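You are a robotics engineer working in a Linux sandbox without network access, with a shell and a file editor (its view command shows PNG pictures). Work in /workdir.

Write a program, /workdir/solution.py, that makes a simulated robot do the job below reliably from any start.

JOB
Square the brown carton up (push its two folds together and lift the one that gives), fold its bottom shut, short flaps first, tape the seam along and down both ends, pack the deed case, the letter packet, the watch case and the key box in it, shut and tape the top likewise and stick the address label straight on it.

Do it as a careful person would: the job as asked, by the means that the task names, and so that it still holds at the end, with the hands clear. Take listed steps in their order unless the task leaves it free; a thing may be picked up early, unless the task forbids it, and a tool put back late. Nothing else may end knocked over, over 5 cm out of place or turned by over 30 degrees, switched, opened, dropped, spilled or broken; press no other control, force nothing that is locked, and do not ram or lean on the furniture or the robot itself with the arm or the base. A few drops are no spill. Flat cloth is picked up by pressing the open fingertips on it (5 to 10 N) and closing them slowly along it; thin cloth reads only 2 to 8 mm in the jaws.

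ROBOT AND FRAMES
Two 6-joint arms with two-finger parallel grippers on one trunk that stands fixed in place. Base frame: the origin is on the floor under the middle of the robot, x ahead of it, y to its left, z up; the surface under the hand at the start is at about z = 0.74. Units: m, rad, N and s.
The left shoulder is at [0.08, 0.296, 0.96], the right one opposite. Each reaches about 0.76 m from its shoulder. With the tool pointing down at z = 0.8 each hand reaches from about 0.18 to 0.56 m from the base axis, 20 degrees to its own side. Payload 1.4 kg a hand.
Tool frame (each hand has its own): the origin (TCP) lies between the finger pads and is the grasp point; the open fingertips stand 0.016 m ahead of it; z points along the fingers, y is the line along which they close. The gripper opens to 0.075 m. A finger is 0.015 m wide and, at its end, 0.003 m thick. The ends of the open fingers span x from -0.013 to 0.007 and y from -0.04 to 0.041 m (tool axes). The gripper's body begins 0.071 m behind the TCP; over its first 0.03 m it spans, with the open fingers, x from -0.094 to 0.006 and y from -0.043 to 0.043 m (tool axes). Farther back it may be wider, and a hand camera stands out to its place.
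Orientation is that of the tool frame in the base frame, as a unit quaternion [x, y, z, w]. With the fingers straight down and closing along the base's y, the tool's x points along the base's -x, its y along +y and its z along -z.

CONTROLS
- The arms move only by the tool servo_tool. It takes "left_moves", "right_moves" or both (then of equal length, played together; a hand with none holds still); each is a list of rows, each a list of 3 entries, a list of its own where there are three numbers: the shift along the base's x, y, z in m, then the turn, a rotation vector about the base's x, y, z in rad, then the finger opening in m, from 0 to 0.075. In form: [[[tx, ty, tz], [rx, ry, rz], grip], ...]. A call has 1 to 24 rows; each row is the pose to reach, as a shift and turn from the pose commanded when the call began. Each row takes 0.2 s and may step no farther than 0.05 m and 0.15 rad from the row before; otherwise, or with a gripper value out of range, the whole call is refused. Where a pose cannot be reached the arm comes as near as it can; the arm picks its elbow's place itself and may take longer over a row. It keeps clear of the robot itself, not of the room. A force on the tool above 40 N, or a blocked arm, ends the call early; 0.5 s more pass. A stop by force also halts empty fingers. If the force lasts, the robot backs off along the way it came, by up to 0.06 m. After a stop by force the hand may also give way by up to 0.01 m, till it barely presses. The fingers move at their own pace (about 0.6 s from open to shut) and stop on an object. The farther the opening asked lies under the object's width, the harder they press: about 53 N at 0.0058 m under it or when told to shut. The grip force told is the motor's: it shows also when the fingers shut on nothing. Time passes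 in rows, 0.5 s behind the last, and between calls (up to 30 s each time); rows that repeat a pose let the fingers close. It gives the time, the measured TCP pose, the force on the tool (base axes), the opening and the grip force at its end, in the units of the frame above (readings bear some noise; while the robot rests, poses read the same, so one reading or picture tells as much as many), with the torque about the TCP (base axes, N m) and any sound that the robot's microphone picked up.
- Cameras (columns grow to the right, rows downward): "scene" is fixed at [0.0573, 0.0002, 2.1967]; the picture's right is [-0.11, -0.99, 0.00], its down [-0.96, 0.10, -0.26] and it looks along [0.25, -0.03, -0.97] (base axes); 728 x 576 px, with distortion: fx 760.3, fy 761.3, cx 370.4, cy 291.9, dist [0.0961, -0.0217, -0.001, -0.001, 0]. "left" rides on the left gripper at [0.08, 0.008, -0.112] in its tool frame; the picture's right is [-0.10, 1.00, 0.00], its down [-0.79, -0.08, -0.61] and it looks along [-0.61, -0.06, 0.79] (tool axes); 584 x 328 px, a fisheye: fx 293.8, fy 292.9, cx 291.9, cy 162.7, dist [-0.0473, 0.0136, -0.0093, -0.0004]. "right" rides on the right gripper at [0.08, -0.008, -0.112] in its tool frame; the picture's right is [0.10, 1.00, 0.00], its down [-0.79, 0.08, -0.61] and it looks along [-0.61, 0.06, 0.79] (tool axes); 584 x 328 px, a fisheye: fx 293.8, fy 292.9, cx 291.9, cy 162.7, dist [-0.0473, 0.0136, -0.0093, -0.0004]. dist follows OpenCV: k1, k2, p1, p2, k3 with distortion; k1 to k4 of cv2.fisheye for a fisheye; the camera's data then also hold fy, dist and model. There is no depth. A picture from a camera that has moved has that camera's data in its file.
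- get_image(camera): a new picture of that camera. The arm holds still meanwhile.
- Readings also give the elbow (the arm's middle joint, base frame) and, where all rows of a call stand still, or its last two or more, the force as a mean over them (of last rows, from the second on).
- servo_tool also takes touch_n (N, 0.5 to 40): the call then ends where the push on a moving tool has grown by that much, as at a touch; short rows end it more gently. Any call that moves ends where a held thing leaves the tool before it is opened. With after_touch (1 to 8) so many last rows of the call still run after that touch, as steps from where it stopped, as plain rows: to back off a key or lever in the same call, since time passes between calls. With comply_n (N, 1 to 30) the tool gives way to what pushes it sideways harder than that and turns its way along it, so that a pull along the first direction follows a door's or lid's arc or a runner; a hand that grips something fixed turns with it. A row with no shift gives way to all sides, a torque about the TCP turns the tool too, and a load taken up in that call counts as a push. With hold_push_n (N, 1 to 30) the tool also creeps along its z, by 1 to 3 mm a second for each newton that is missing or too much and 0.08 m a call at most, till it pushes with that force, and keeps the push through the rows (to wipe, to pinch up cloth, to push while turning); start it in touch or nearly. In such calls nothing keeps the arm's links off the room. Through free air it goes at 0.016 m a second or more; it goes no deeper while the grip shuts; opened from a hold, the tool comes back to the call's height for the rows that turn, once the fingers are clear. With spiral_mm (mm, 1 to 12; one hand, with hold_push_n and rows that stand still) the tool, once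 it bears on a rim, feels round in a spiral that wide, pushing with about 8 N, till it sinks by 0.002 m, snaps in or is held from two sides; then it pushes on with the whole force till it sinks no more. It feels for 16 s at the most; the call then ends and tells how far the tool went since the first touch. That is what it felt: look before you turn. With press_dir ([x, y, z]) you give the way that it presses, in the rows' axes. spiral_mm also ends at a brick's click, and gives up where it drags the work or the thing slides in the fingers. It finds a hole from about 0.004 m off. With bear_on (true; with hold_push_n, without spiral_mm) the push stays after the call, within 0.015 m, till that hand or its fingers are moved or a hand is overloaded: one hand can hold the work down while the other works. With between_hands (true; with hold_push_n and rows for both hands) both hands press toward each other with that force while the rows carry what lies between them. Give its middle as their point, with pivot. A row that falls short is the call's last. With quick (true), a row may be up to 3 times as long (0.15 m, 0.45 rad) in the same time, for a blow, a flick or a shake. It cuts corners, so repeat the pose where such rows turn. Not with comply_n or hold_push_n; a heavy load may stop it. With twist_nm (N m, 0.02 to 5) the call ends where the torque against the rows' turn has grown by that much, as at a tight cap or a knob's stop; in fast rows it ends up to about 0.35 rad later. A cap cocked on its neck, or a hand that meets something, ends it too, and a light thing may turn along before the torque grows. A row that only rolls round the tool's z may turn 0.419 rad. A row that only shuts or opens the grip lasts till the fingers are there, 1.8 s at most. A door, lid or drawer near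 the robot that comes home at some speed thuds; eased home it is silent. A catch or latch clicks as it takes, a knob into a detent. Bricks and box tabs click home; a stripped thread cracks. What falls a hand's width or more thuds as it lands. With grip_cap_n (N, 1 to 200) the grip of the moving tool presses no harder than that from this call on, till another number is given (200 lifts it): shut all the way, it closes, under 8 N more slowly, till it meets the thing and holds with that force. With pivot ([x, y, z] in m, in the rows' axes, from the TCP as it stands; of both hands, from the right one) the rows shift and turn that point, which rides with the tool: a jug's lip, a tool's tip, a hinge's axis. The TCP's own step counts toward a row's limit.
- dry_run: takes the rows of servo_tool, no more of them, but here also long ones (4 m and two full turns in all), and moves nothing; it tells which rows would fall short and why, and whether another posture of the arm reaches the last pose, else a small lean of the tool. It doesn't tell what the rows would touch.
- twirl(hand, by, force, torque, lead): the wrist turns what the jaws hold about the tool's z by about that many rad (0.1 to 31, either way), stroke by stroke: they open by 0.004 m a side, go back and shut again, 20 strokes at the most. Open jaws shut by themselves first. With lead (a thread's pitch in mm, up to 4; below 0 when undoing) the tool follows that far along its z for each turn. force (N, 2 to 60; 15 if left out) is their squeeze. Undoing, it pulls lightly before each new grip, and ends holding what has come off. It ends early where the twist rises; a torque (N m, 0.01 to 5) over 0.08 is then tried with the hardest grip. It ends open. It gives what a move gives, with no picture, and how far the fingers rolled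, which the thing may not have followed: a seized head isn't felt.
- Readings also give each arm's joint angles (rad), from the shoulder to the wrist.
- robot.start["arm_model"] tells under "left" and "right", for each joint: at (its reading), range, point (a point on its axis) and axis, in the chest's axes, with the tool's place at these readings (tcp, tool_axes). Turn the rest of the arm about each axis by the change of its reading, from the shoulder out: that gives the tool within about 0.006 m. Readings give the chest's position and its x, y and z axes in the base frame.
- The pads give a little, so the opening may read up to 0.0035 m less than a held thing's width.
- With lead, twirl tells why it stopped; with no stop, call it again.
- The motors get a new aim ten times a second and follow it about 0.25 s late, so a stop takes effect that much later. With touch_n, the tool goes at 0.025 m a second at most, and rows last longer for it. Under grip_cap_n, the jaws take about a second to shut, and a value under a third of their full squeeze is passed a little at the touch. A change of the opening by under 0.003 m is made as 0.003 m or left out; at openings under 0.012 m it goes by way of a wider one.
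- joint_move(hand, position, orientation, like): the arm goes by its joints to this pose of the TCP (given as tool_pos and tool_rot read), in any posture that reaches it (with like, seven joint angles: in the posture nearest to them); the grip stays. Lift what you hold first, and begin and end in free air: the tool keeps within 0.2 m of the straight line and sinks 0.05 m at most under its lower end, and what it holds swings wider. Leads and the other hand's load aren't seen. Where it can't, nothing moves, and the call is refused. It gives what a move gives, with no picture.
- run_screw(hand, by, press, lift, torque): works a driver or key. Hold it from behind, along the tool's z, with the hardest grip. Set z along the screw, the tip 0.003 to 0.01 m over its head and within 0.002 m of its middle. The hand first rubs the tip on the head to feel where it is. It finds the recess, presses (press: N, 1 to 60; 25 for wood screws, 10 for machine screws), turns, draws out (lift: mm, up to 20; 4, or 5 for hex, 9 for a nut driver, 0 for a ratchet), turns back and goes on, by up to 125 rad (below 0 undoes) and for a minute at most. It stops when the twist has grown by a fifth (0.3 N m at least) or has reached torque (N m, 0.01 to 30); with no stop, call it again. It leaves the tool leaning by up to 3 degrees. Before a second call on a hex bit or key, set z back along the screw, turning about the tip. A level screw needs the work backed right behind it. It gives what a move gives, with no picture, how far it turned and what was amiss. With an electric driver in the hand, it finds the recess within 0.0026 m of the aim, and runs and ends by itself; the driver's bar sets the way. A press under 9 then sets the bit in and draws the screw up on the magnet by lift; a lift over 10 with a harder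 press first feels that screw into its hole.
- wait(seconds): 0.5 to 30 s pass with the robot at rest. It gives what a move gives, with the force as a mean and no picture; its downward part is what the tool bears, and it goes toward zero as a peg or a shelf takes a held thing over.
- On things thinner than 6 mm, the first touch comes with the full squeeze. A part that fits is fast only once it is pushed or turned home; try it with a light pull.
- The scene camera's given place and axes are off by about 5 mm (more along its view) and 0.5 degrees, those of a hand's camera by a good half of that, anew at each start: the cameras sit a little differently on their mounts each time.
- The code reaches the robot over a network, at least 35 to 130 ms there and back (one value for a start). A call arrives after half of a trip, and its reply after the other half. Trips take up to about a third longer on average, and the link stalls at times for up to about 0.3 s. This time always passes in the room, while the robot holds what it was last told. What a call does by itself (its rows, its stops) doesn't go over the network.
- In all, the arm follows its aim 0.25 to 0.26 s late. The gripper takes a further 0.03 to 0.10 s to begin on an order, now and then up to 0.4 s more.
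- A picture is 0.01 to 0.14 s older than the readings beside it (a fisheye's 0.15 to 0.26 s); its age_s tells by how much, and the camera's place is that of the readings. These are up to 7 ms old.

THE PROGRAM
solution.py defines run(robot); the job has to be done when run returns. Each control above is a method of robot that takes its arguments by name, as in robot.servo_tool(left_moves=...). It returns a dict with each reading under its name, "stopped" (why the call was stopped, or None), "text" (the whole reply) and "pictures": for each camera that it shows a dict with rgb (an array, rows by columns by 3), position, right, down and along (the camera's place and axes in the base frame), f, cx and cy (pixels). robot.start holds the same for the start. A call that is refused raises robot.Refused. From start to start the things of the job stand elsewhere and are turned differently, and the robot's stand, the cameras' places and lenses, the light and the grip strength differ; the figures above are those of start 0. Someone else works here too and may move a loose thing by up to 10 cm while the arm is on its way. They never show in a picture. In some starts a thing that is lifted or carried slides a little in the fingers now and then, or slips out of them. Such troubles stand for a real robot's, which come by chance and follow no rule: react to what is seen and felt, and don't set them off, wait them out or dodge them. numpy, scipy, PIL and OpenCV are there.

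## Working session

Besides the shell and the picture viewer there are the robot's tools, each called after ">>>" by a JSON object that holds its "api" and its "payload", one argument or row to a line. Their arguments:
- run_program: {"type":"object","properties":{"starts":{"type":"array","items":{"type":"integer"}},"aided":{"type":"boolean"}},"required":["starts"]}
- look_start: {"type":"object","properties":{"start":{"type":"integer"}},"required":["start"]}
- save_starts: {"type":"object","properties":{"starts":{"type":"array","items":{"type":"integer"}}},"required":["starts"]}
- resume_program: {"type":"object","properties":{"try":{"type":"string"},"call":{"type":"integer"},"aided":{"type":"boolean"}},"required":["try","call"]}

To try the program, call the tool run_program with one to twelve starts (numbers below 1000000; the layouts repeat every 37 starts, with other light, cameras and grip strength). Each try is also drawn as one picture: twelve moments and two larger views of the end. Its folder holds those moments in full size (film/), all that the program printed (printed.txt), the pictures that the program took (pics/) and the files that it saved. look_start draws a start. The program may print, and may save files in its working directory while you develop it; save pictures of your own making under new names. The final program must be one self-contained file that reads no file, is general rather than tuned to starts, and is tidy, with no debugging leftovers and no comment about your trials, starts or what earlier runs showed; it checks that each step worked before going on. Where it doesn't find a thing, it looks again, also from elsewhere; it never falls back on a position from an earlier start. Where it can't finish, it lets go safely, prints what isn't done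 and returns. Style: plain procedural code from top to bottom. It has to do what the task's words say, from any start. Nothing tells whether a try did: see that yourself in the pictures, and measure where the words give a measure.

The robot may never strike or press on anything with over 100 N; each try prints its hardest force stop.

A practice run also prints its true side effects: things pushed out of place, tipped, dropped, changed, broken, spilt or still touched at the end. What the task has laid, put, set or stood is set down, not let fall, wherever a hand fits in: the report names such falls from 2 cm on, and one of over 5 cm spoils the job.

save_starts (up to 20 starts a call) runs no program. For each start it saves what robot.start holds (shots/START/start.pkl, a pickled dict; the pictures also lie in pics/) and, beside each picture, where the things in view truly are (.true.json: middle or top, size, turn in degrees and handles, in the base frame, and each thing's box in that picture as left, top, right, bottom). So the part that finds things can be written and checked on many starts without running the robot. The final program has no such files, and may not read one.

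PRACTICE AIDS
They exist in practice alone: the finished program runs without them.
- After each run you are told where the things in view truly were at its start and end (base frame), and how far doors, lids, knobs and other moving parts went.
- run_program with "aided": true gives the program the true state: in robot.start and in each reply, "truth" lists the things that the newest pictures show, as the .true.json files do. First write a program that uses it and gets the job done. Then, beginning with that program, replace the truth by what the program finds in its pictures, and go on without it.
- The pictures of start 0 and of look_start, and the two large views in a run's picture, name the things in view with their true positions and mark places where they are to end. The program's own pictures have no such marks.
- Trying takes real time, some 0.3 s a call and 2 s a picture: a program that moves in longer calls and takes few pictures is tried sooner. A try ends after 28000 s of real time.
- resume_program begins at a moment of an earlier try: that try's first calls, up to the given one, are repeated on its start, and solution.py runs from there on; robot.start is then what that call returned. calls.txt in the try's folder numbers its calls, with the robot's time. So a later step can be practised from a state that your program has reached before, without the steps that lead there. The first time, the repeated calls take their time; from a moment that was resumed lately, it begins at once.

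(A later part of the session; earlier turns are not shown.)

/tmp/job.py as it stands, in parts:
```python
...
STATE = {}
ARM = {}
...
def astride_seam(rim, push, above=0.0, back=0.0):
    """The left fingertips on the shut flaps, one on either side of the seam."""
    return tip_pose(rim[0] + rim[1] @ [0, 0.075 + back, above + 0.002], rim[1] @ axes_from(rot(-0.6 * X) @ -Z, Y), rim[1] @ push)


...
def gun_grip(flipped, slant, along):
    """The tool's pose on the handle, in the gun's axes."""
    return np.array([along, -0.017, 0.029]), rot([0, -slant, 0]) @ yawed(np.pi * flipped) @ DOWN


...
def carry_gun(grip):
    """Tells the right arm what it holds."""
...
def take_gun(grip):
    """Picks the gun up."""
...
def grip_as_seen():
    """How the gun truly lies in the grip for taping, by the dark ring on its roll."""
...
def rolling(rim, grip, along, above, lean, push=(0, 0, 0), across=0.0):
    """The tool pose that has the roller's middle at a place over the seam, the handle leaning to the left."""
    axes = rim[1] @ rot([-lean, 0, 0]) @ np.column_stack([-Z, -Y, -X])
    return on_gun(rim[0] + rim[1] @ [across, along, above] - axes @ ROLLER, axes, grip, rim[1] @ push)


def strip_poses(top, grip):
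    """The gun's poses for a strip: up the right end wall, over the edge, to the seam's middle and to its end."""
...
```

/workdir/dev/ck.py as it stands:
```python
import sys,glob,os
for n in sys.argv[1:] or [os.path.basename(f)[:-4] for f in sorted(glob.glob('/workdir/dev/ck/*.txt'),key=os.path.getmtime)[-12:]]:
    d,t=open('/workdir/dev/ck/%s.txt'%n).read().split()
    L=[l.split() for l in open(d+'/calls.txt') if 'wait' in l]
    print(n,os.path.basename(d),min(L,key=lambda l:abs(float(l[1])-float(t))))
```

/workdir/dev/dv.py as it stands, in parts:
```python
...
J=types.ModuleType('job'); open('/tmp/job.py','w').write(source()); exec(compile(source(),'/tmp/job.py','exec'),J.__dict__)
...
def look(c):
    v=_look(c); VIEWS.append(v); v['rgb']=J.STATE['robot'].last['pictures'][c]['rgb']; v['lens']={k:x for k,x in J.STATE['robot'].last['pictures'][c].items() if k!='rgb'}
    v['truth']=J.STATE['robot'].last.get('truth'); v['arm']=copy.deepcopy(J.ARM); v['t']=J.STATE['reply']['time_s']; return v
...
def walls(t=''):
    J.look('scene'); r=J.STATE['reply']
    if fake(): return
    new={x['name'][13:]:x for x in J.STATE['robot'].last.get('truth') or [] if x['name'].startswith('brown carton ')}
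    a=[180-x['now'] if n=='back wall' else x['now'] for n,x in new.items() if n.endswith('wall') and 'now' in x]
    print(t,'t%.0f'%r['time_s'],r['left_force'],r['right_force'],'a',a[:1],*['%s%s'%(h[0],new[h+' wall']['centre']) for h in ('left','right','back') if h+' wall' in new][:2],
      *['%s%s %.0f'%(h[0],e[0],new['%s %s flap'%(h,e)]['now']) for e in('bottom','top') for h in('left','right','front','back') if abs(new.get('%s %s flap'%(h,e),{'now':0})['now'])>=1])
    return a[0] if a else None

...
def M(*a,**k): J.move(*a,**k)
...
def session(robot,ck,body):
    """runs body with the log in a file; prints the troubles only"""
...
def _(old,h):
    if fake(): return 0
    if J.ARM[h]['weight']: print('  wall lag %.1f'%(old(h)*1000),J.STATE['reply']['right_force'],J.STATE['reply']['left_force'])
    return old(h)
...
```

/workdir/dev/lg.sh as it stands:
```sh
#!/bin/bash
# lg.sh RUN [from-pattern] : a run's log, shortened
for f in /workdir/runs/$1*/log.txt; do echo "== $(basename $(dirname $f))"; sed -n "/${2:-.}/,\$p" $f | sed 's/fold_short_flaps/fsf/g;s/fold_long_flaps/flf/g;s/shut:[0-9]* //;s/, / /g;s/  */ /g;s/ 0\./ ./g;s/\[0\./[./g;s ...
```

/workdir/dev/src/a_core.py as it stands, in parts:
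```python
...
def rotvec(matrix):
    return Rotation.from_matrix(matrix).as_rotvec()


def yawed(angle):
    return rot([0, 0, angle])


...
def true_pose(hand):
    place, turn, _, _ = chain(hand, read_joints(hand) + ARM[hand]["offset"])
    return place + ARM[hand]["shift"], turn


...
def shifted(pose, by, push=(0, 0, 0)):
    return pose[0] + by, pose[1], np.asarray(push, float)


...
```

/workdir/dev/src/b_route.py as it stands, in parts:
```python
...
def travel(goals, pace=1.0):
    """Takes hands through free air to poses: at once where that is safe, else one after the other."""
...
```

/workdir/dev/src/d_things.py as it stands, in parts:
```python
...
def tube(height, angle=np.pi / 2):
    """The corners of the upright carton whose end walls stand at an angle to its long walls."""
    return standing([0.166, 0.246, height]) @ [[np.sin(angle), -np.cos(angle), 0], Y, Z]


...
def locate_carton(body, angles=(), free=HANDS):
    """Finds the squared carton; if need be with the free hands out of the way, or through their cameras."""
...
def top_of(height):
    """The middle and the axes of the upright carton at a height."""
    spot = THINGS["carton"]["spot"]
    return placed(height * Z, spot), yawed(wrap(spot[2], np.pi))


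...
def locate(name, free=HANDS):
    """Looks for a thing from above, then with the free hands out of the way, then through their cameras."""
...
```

>>> {"api": "run_program", "payload": {
  "starts": [73,76,91,89],
  "aided": true
}}

```text
start 73: the program ran to its end; ended at 1071 s after 562 calls; force stops 0; side effects: none; picture: runs/124_start73/film.png
truly, at the start (base frame, m): brown carton middle [0.434, 0.166, 0.742], turned -100.0 degrees; deed case middle [0.474, -0.37, 0.758], turned -39.0 degrees; brown carton inside top [0.39, 0.174, 0.823], turned -100.0 degrees; letter packet middle [0.293, 0.429, 0.752], turned -104.0 degrees; watch case middle [0.303, 0.592, 0.756], turned 78.0 degrees; key box middle [0.4, 0.414, 0.753], turned -67.0 degrees; address label middle [0.579, 0.429, 0.815], turned -61.0 degrees; red tape gun middle [0.508, -0.207, 0.769], turned -5.0 degrees; brown carton right wall middle [0.398, -0.031, 0.745], turned to 2.0 degrees (shut 90.0, open 0.0); brown carton right bottom flap middle [0.312, -0.015, 0.745], turned to -0.0 degrees (shut 90.0, open 0.0); brown carton right top flap middle [0.484, -0.046, 0.745], turned to -0.0 degrees (shut 90.0, open 0.0); brown carton back wall middle [0.405, 0.009, 0.751], turned to 178.0 degrees (shut 90.0, open 0.0); brown carton back bottom flap middle [0.315, 0.025, 0.751], turned to 0.0 degrees (shut 90.0, open 0.0); brown carton back top flap middle [0.495, -0.008, 0.751], turned to 0.0 degrees (shut 90.0, open 0.0)
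truly, at the end (base frame, m): brown carton middle [0.481, 0.007, 0.792], turned -90.0 degrees; address label middle [0.441, 0.006, 0.845], turned -179.0 degrees
truly, parts that move: brown carton right wall turns from 90 (shut) to 0 (open) degrees: 2 at the start, 2 to 92.9 on the way, 87.8 at the end; brown carton right bottom flap turns from 90 (shut) to 0 (open) degrees: -0 at the start, -0.4 to 172 on the way, 90 at the end; brown carton right top flap turns from 90 (shut) to 0 (open) degrees: -0 at the start, -0 to 95.3 on the way, 90 at the end; brown carton back wall turns from 90 (shut) to 0 (open) degrees: 178 at the start, 87.1 to 178 on the way, 92.2 at the end; brown carton back bottom flap turns from 90 (shut) to 0 (open) degrees: 0 at the start, -3.1 to 90.3 on the way, 90 at the end; brown carton back top flap turns from 90 (shut) to 0 (open) degrees: 0 at the start, -0.9 to 90.3 on the way, 90.2 at the end; brown carton left bottom flap turns from 90 (shut) to 0 (open) degrees: 0 at the start, 0 to 97.7 on the way, 89.7 at the end; brown carton front bottom flap turns from 90 (shut) to 0 (open) degrees: 0 at the start, -0.4 to 90.3 on the way, 90.2 at the end
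# END t1071

start 76: the program ran to its end; ended at 1317 s after 668 calls; force stops 0; side effects: none; picture: runs/124_start76/film.png
truly, at the start (base frame, m): deed case middle [0.571, -0.465, 0.758], turned -89.0 degrees; brown carton inside top [0.425, 0.057, 0.823], turned -104.0 degrees; letter packet middle [0.454, 0.282, 0.752], turned -26.0 degrees; watch case middle [0.384, 0.458, 0.756], turned -155.0 degrees; key box middle [0.695, 0.185, 0.753], turned -110.0 degrees; address label middle [0.596, 0.388, 0.815], turned -121.0 degrees; brown carton back bottom flap middle [0.339, -0.086, 0.751], turned to 0.0 degrees (shut 90.0, open 0.0); brown carton back wall middle [0.428, -0.109, 0.751], turned to 178.0 degrees (shut 90.0, open 0.0); brown carton front bottom flap middle [0.379, 0.069, 0.742], turned to 0.0 degrees (shut 90.0, open 0.0); brown carton back top flap middle [0.516, -0.132, 0.751], turned to 0.0 degrees (shut 90.0, open 0.0); brown carton left bottom flap middle [0.393, 0.107, 0.748], turned to 0.0 degrees (shut 90.0, open 0.0); brown carton left wall middle [0.478, 0.085, 0.748], turned to 2.0 degrees (shut 90.0, open 0.0); brown carton front top flap middle [0.556, 0.023, 0.742], turned to 0.0 degrees (shut 90.0, open 0.0); brown carton left top flap middle [0.563, 0.063, 0.748], turned to 0.0 degrees (shut 90.0, open 0.0); red tape gun middle [0.573, -0.261, 0.769], turned 11.0 degrees; label feeder middle [0.618, 0.374, 0.777], turned -121.0 degrees
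truly, at the end (base frame, m): brown carton middle [0.481, 0.006, 0.792], turned -91.0 degrees; letter packet middle [0.429, 0.008, 0.759], turned 89.0 degrees; watch case middle [0.428, 0.003, 0.787], turned -92.0 degrees; key box middle [0.362, 0.003, 0.796], turned -92.0 degrees; address label middle [0.596, 0.388, 0.815], turned -121.0 degrees; brown carton right top flap middle [0.396, -0.078, 0.839], turned to 90.0 degrees (shut 90.0, open 0.0); brown carton right wall middle [0.397, -0.118, 0.792], turned to 87.6 degrees (shut 90.0, open 0.0); brown carton front top flap middle [0.44, 0.006, 0.843], turned to 90.3 degrees (shut 90.0, open 0.0); brown carton back top flap middle [0.358, 0.001, 0.843], turned to 90.3 degrees (shut 90.0, open 0.0); brown carton back wall middle [0.317, 0.001, 0.792], turned to 92.4 degrees (shut 90.0, open 0.0); brown carton left top flap middle [0.401, 0.085, 0.832], turned to 100.1 degrees (shut 90.0, open 0.0); red tape gun middle [0.445, -0.435, 0.769], turned 79.0 degrees; brown carton left wall middle [0.4, 0.125, 0.792], turned to 87.6 degrees (shut 90.0, open 0.0)
truly, parts that move: brown carton back bottom flap turns from 90 (shut) to 0 (open) degrees: 0 at the start, -2.7 to 90.3 on the way, 90 at the end; brown carton back wall turns from 90 (shut) to 0 (open) degrees: 178 at the start, 87.7 to 178 on the way, 92.4 at the end; brown carton front bottom flap turns from 90 (shut) to 0 (open) degrees: 0 at the start, -0.6 to 90.3 on the way, 90 at the end; brown carton back top flap turns from 90 (shut) to 0 (open) degrees: 0 at the start, -2.3 to 90.3 on the way, 90.3 at the end; brown carton left bottom flap turns from 90 (shut) to 0 (open) degrees: 0 at the start, 0 to 94.3 on the way, 89.7 at the end; brown carton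 left wall turns from 90 (shut) to 0 (open) degrees: 2 at the start, 2 to 92.3 on the way, 87.6 at the end; brown carton front top flap turns from 90 (shut) to 0 (open) degrees: 0 at the start, -2.8 to 90.3 on the way, 90.3 at the end; brown carton left top flap turns from 90 (shut) to 0 (open) degrees: 0 at the start, -1 to 172 on the way, 100.1 at the end
  !! t511 tape_once the tape does not lie as it should tape_once:1560
  !! t1063 tape_once the tape does not lie as it should tape_once:1560
  !! t1149 tape_once the tape does not lie as it should tape_once:1560
  !! t1233 tape_once the tape does not lie as it should tape_once:1560
  !! t1316 tape_once the tape does not lie as it should tape_once:1560
FAILED t1316 Trouble('the tape does not lie as it should') body:5 steps:242 tape_seam:1568 tape_once:1560

start 91: the program ran to its end; ended at 1259 s after 692 calls; force stops 0; side effects: cp label is still touched; picture: runs/124_start91/film.png
truly, at the start (base frame, m): brown carton middle [0.345, 0.022, 0.742], turned -93.0 degrees; deed case middle [0.442, -0.556, 0.758], turned -26.0 degrees; brown carton inside top [0.301, 0.025, 0.823], turned -93.0 degrees; letter packet middle [0.287, 0.225, 0.752], turned -148.0 degrees; watch case middle [0.488, 0.397, 0.756], turned -105.0 degrees; key box middle [0.276, 0.371, 0.753], turned 29.0 degrees; address label middle [0.475, 0.203, 0.815], turned -64.0 degrees; brown carton back bottom flap middle [0.246, -0.132, 0.751], turned to 0.0 degrees (shut 90.0, open 0.0); brown carton front bottom flap middle [0.254, 0.027, 0.742], turned to 0.0 degrees (shut 90.0, open 0.0); brown carton back wall middle [0.337, -0.137, 0.751], turned to 178.0 degrees (shut 90.0, open 0.0); brown carton left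 bottom flap middle [0.26, 0.067, 0.748], turned to 0.0 degrees (shut 90.0, open 0.0); brown carton left wall middle [0.347, 0.063, 0.748], turned to 2.0 degrees (shut 90.0, open 0.0); brown carton right bottom flap middle [0.247, -0.173, 0.745], turned to -0.0 degrees (shut 90.0, open 0.0); brown carton right wall middle [0.335, -0.177, 0.745], turned to 2.0 degrees (shut 90.0, open 0.0); brown carton back top flap middle [0.428, -0.142, 0.751], turned to 0.0 degrees (shut 90.0, open 0.0); brown carton front top flap middle [0.436, 0.018, 0.742], turned to 0.0 degrees (shut 90.0, open 0.0)
truly, at the end (base frame, m): brown carton middle [0.444, -0.025, 0.792], turned -51.0 degrees; address label middle [0.4, -0.057, 0.895], turned -145.0 degrees; brown carton right top flap middle [0.433, -0.142, 0.839], turned to 90.0 degrees (shut 90.0, open 0.0); brown carton right wall middle [0.459, -0.173, 0.792], turned to 88.2 degrees (shut 90.0, open 0.0); brown carton front top flap middle [0.412, -0.051, 0.843], turned to 90.3 degrees (shut 90.0, open 0.0); brown carton left top flap middle [0.331, -0.015, 0.832], turned to 99.6 degrees (shut 90.0, open 0.0); brown carton back top flap middle [0.352, -0.107, 0.843], turned to 90.3 degrees (shut 90.0, open 0.0); brown carton left wall middle [0.305, 0.016, 0.792], turned to 88.2 degrees (shut 90.0, open 0.0); brown carton back wall middle [0.32, -0.132, 0.792], turned to 91.8 degrees (shut 90.0, open 0.0); label feeder middle [0.498, 0.214, 0.777], turned -64.0 degrees; leaflet middle [0.746, -0.052, 0.873], turned -96.0 degrees; red tape gun middle [0.273, -0.623, 0.769], turned 47.0 degrees
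truly, parts that move: brown carton back bottom flap turns from 90 (shut) to 0 (open) degrees: 0 at the start, -3.1 to 90.3 on the way, 90 at the end; brown carton front bottom flap turns from 90 (shut) to 0 (open) degrees: 0 at the start, -0.5 to 90.3 on the way, 90.2 at the end; brown carton back wall turns from 90 (shut) to 0 (open) degrees: 178 at the start, 87.7 to 178 on the way, 91.8 at the end; brown carton left bottom flap turns from 90 (shut) to 0 (open) degrees: 0 at the start, 0 to 97.1 on the way, 90 at the end; brown carton left wall turns from 90 (shut) to 0 (open) degrees: 2 at the start, 2 to 92.3 on the way, 88.2 at the end; brown carton right bottom flap turns from 90 (shut) to 0 (open) degrees: -0 at the start, -0 to 172 on the way, 90 at the end; brown carton right wall turns from 90 (shut) to 0 (open) degrees: 2 at the start, 2 to 92.3 on the way, 88.2 at the end; brown carton back top flap turns from 90 (shut) to 0 (open) degrees: 0 at the start, -0.4 to 90.3 on the way, 90.3 at the end
  !! t732 pack_one the key box is not between the fingers pack_one:1776 take_good:1642
  !! t921 tape_once the tape does not lie as it should tape_once:1560
  !! t1132 tape_once the tape does not lie as it should tape_once:1560
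FAILED t1259 Trouble('there is no free way for the arm') body:5 steps:242 stick_label:1863 travel:378

start 89: the program ran to its end; ended at 1194 s after 649 calls; force stops 0; side effects: none; picture: runs/124_start89/film.png
truly, at the start (base frame, m): brown carton middle [0.525, 0.141, 0.742], turned -90.0 degrees; deed case middle [0.462, -0.43, 0.758], turned -162.0 degrees; brown carton inside top [0.48, 0.141, 0.823], turned -90.0 degrees; letter packet middle [0.409, 0.414, 0.752], turned -40.0 degrees; watch case middle [0.744, 0.251, 0.756], turned -52.0 degrees; key box middle [0.563, 0.326, 0.753], turned -179.0 degrees; address label middle [0.605, 0.448, 0.815], turned -82.0 degrees; brown carton back bottom flap middle [0.434, -0.019, 0.751], turned to 0.0 degrees (shut 90.0, open 0.0); brown carton front bottom flap middle [0.433, 0.141, 0.742], turned to 0.0 degrees (shut 90.0, open 0.0); brown carton back wall middle [0.525, -0.019, 0.751], turned to 178.0 degrees (shut 90.0, open 0.0); brown carton left bottom flap middle [0.437, 0.181, 0.748], turned to 0.0 degrees (shut 90.0, open 0.0); red tape gun middle [0.531, -0.212, 0.769], turned 16.0 degrees; brown carton left wall middle [0.525, 0.181, 0.748], turned to 2.0 degrees (shut 90.0, open 0.0); brown carton back top flap middle [0.616, -0.019, 0.751], turned to 0.0 degrees (shut 90.0, open 0.0)
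truly, at the end (base frame, m): brown carton middle [0.339, -0.006, 0.792], turned 87.0 degrees; key box middle [0.452, -0.006, 0.796], turned 88.0 degrees; address label middle [0.605, 0.448, 0.815], turned -82.0 degrees; brown carton left top flap middle [0.415, -0.088, 0.833], turned to 99.4 degrees (shut 90.0, open 0.0); brown carton left wall middle [0.415, -0.128, 0.792], turned to 87.8 degrees (shut 90.0, open 0.0); brown carton back top flap middle [0.462, -0.005, 0.843], turned to 90.3 degrees (shut 90.0, open 0.0); brown carton front top flap middle [0.379, -0.008, 0.843], turned to 90.3 degrees (shut 90.0, open 0.0); brown carton back wall middle [0.502, -0.007, 0.792], turned to 92.2 degrees (shut 90.0, open 0.0); brown carton right top flap middle [0.426, 0.075, 0.839], turned to 90.0 degrees (shut 90.0, open 0.0); brown carton right wall middle [0.426, 0.115, 0.792], turned to 87.8 degrees (shut 90.0, open 0.0); red tape gun middle [0.494, -0.537, 0.769], turned 41.0 degrees
truly, parts that move: brown carton back bottom flap turns from 90 (shut) to 0 (open) degrees: 0 at the start, -2.7 to 90.3 on the way, 90 at the end; brown carton front bottom flap turns from 90 (shut) to 0 (open) degrees: 0 at the start, -1.4 to 90.3 on the way, 90 at the end; brown carton back wall turns from 90 (shut) to 0 (open) degrees: 178 at the start, 87.5 to 178 on the way, 92.2 at the end; brown carton left bottom flap turns from 90 (shut) to 0 (open) degrees: 0 at the start, -0.1 to 97.9 on the way, 89.7 at the end; brown carton left wall turns from 90 (shut) to 0 (open) degrees: 2 at the start, 2 to 92.5 on the way, 87.8 at the end; brown carton back top flap turns from 90 (shut) to 0 (open) degrees: 0 at the start, -0.7 to 90.4 on the way, 90.3 at the end; brown carton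 left top flap turns from 90 (shut) to 0 (open) degrees: 0 at the start, -0.9 to 172 on the way, 99.4 at the end; brown carton front top flap turns from 90 (shut) to 0 (open) degrees: 0 at the start, -4.8 to 90.3 on the way, 90.3 at the end
  !! t192 move_gun a thing has slipped out of the right hand move_gun:1525 take_gun:1433 send:240
  !! t927 tape_once the tape does not lie as it should tape_once:1560
  !! t1011 tape_once the tape does not lie as it should tape_once:1560
  !! t1094 tape_once the tape does not lie as it should tape_once:1560
  !! t1194 tape_once the tape does not lie as it should tape_once:1560
FAILED t1194 Trouble('the tape does not lie as it should') body:5 steps:242 tape_seam:1566 tape_once:1560
```

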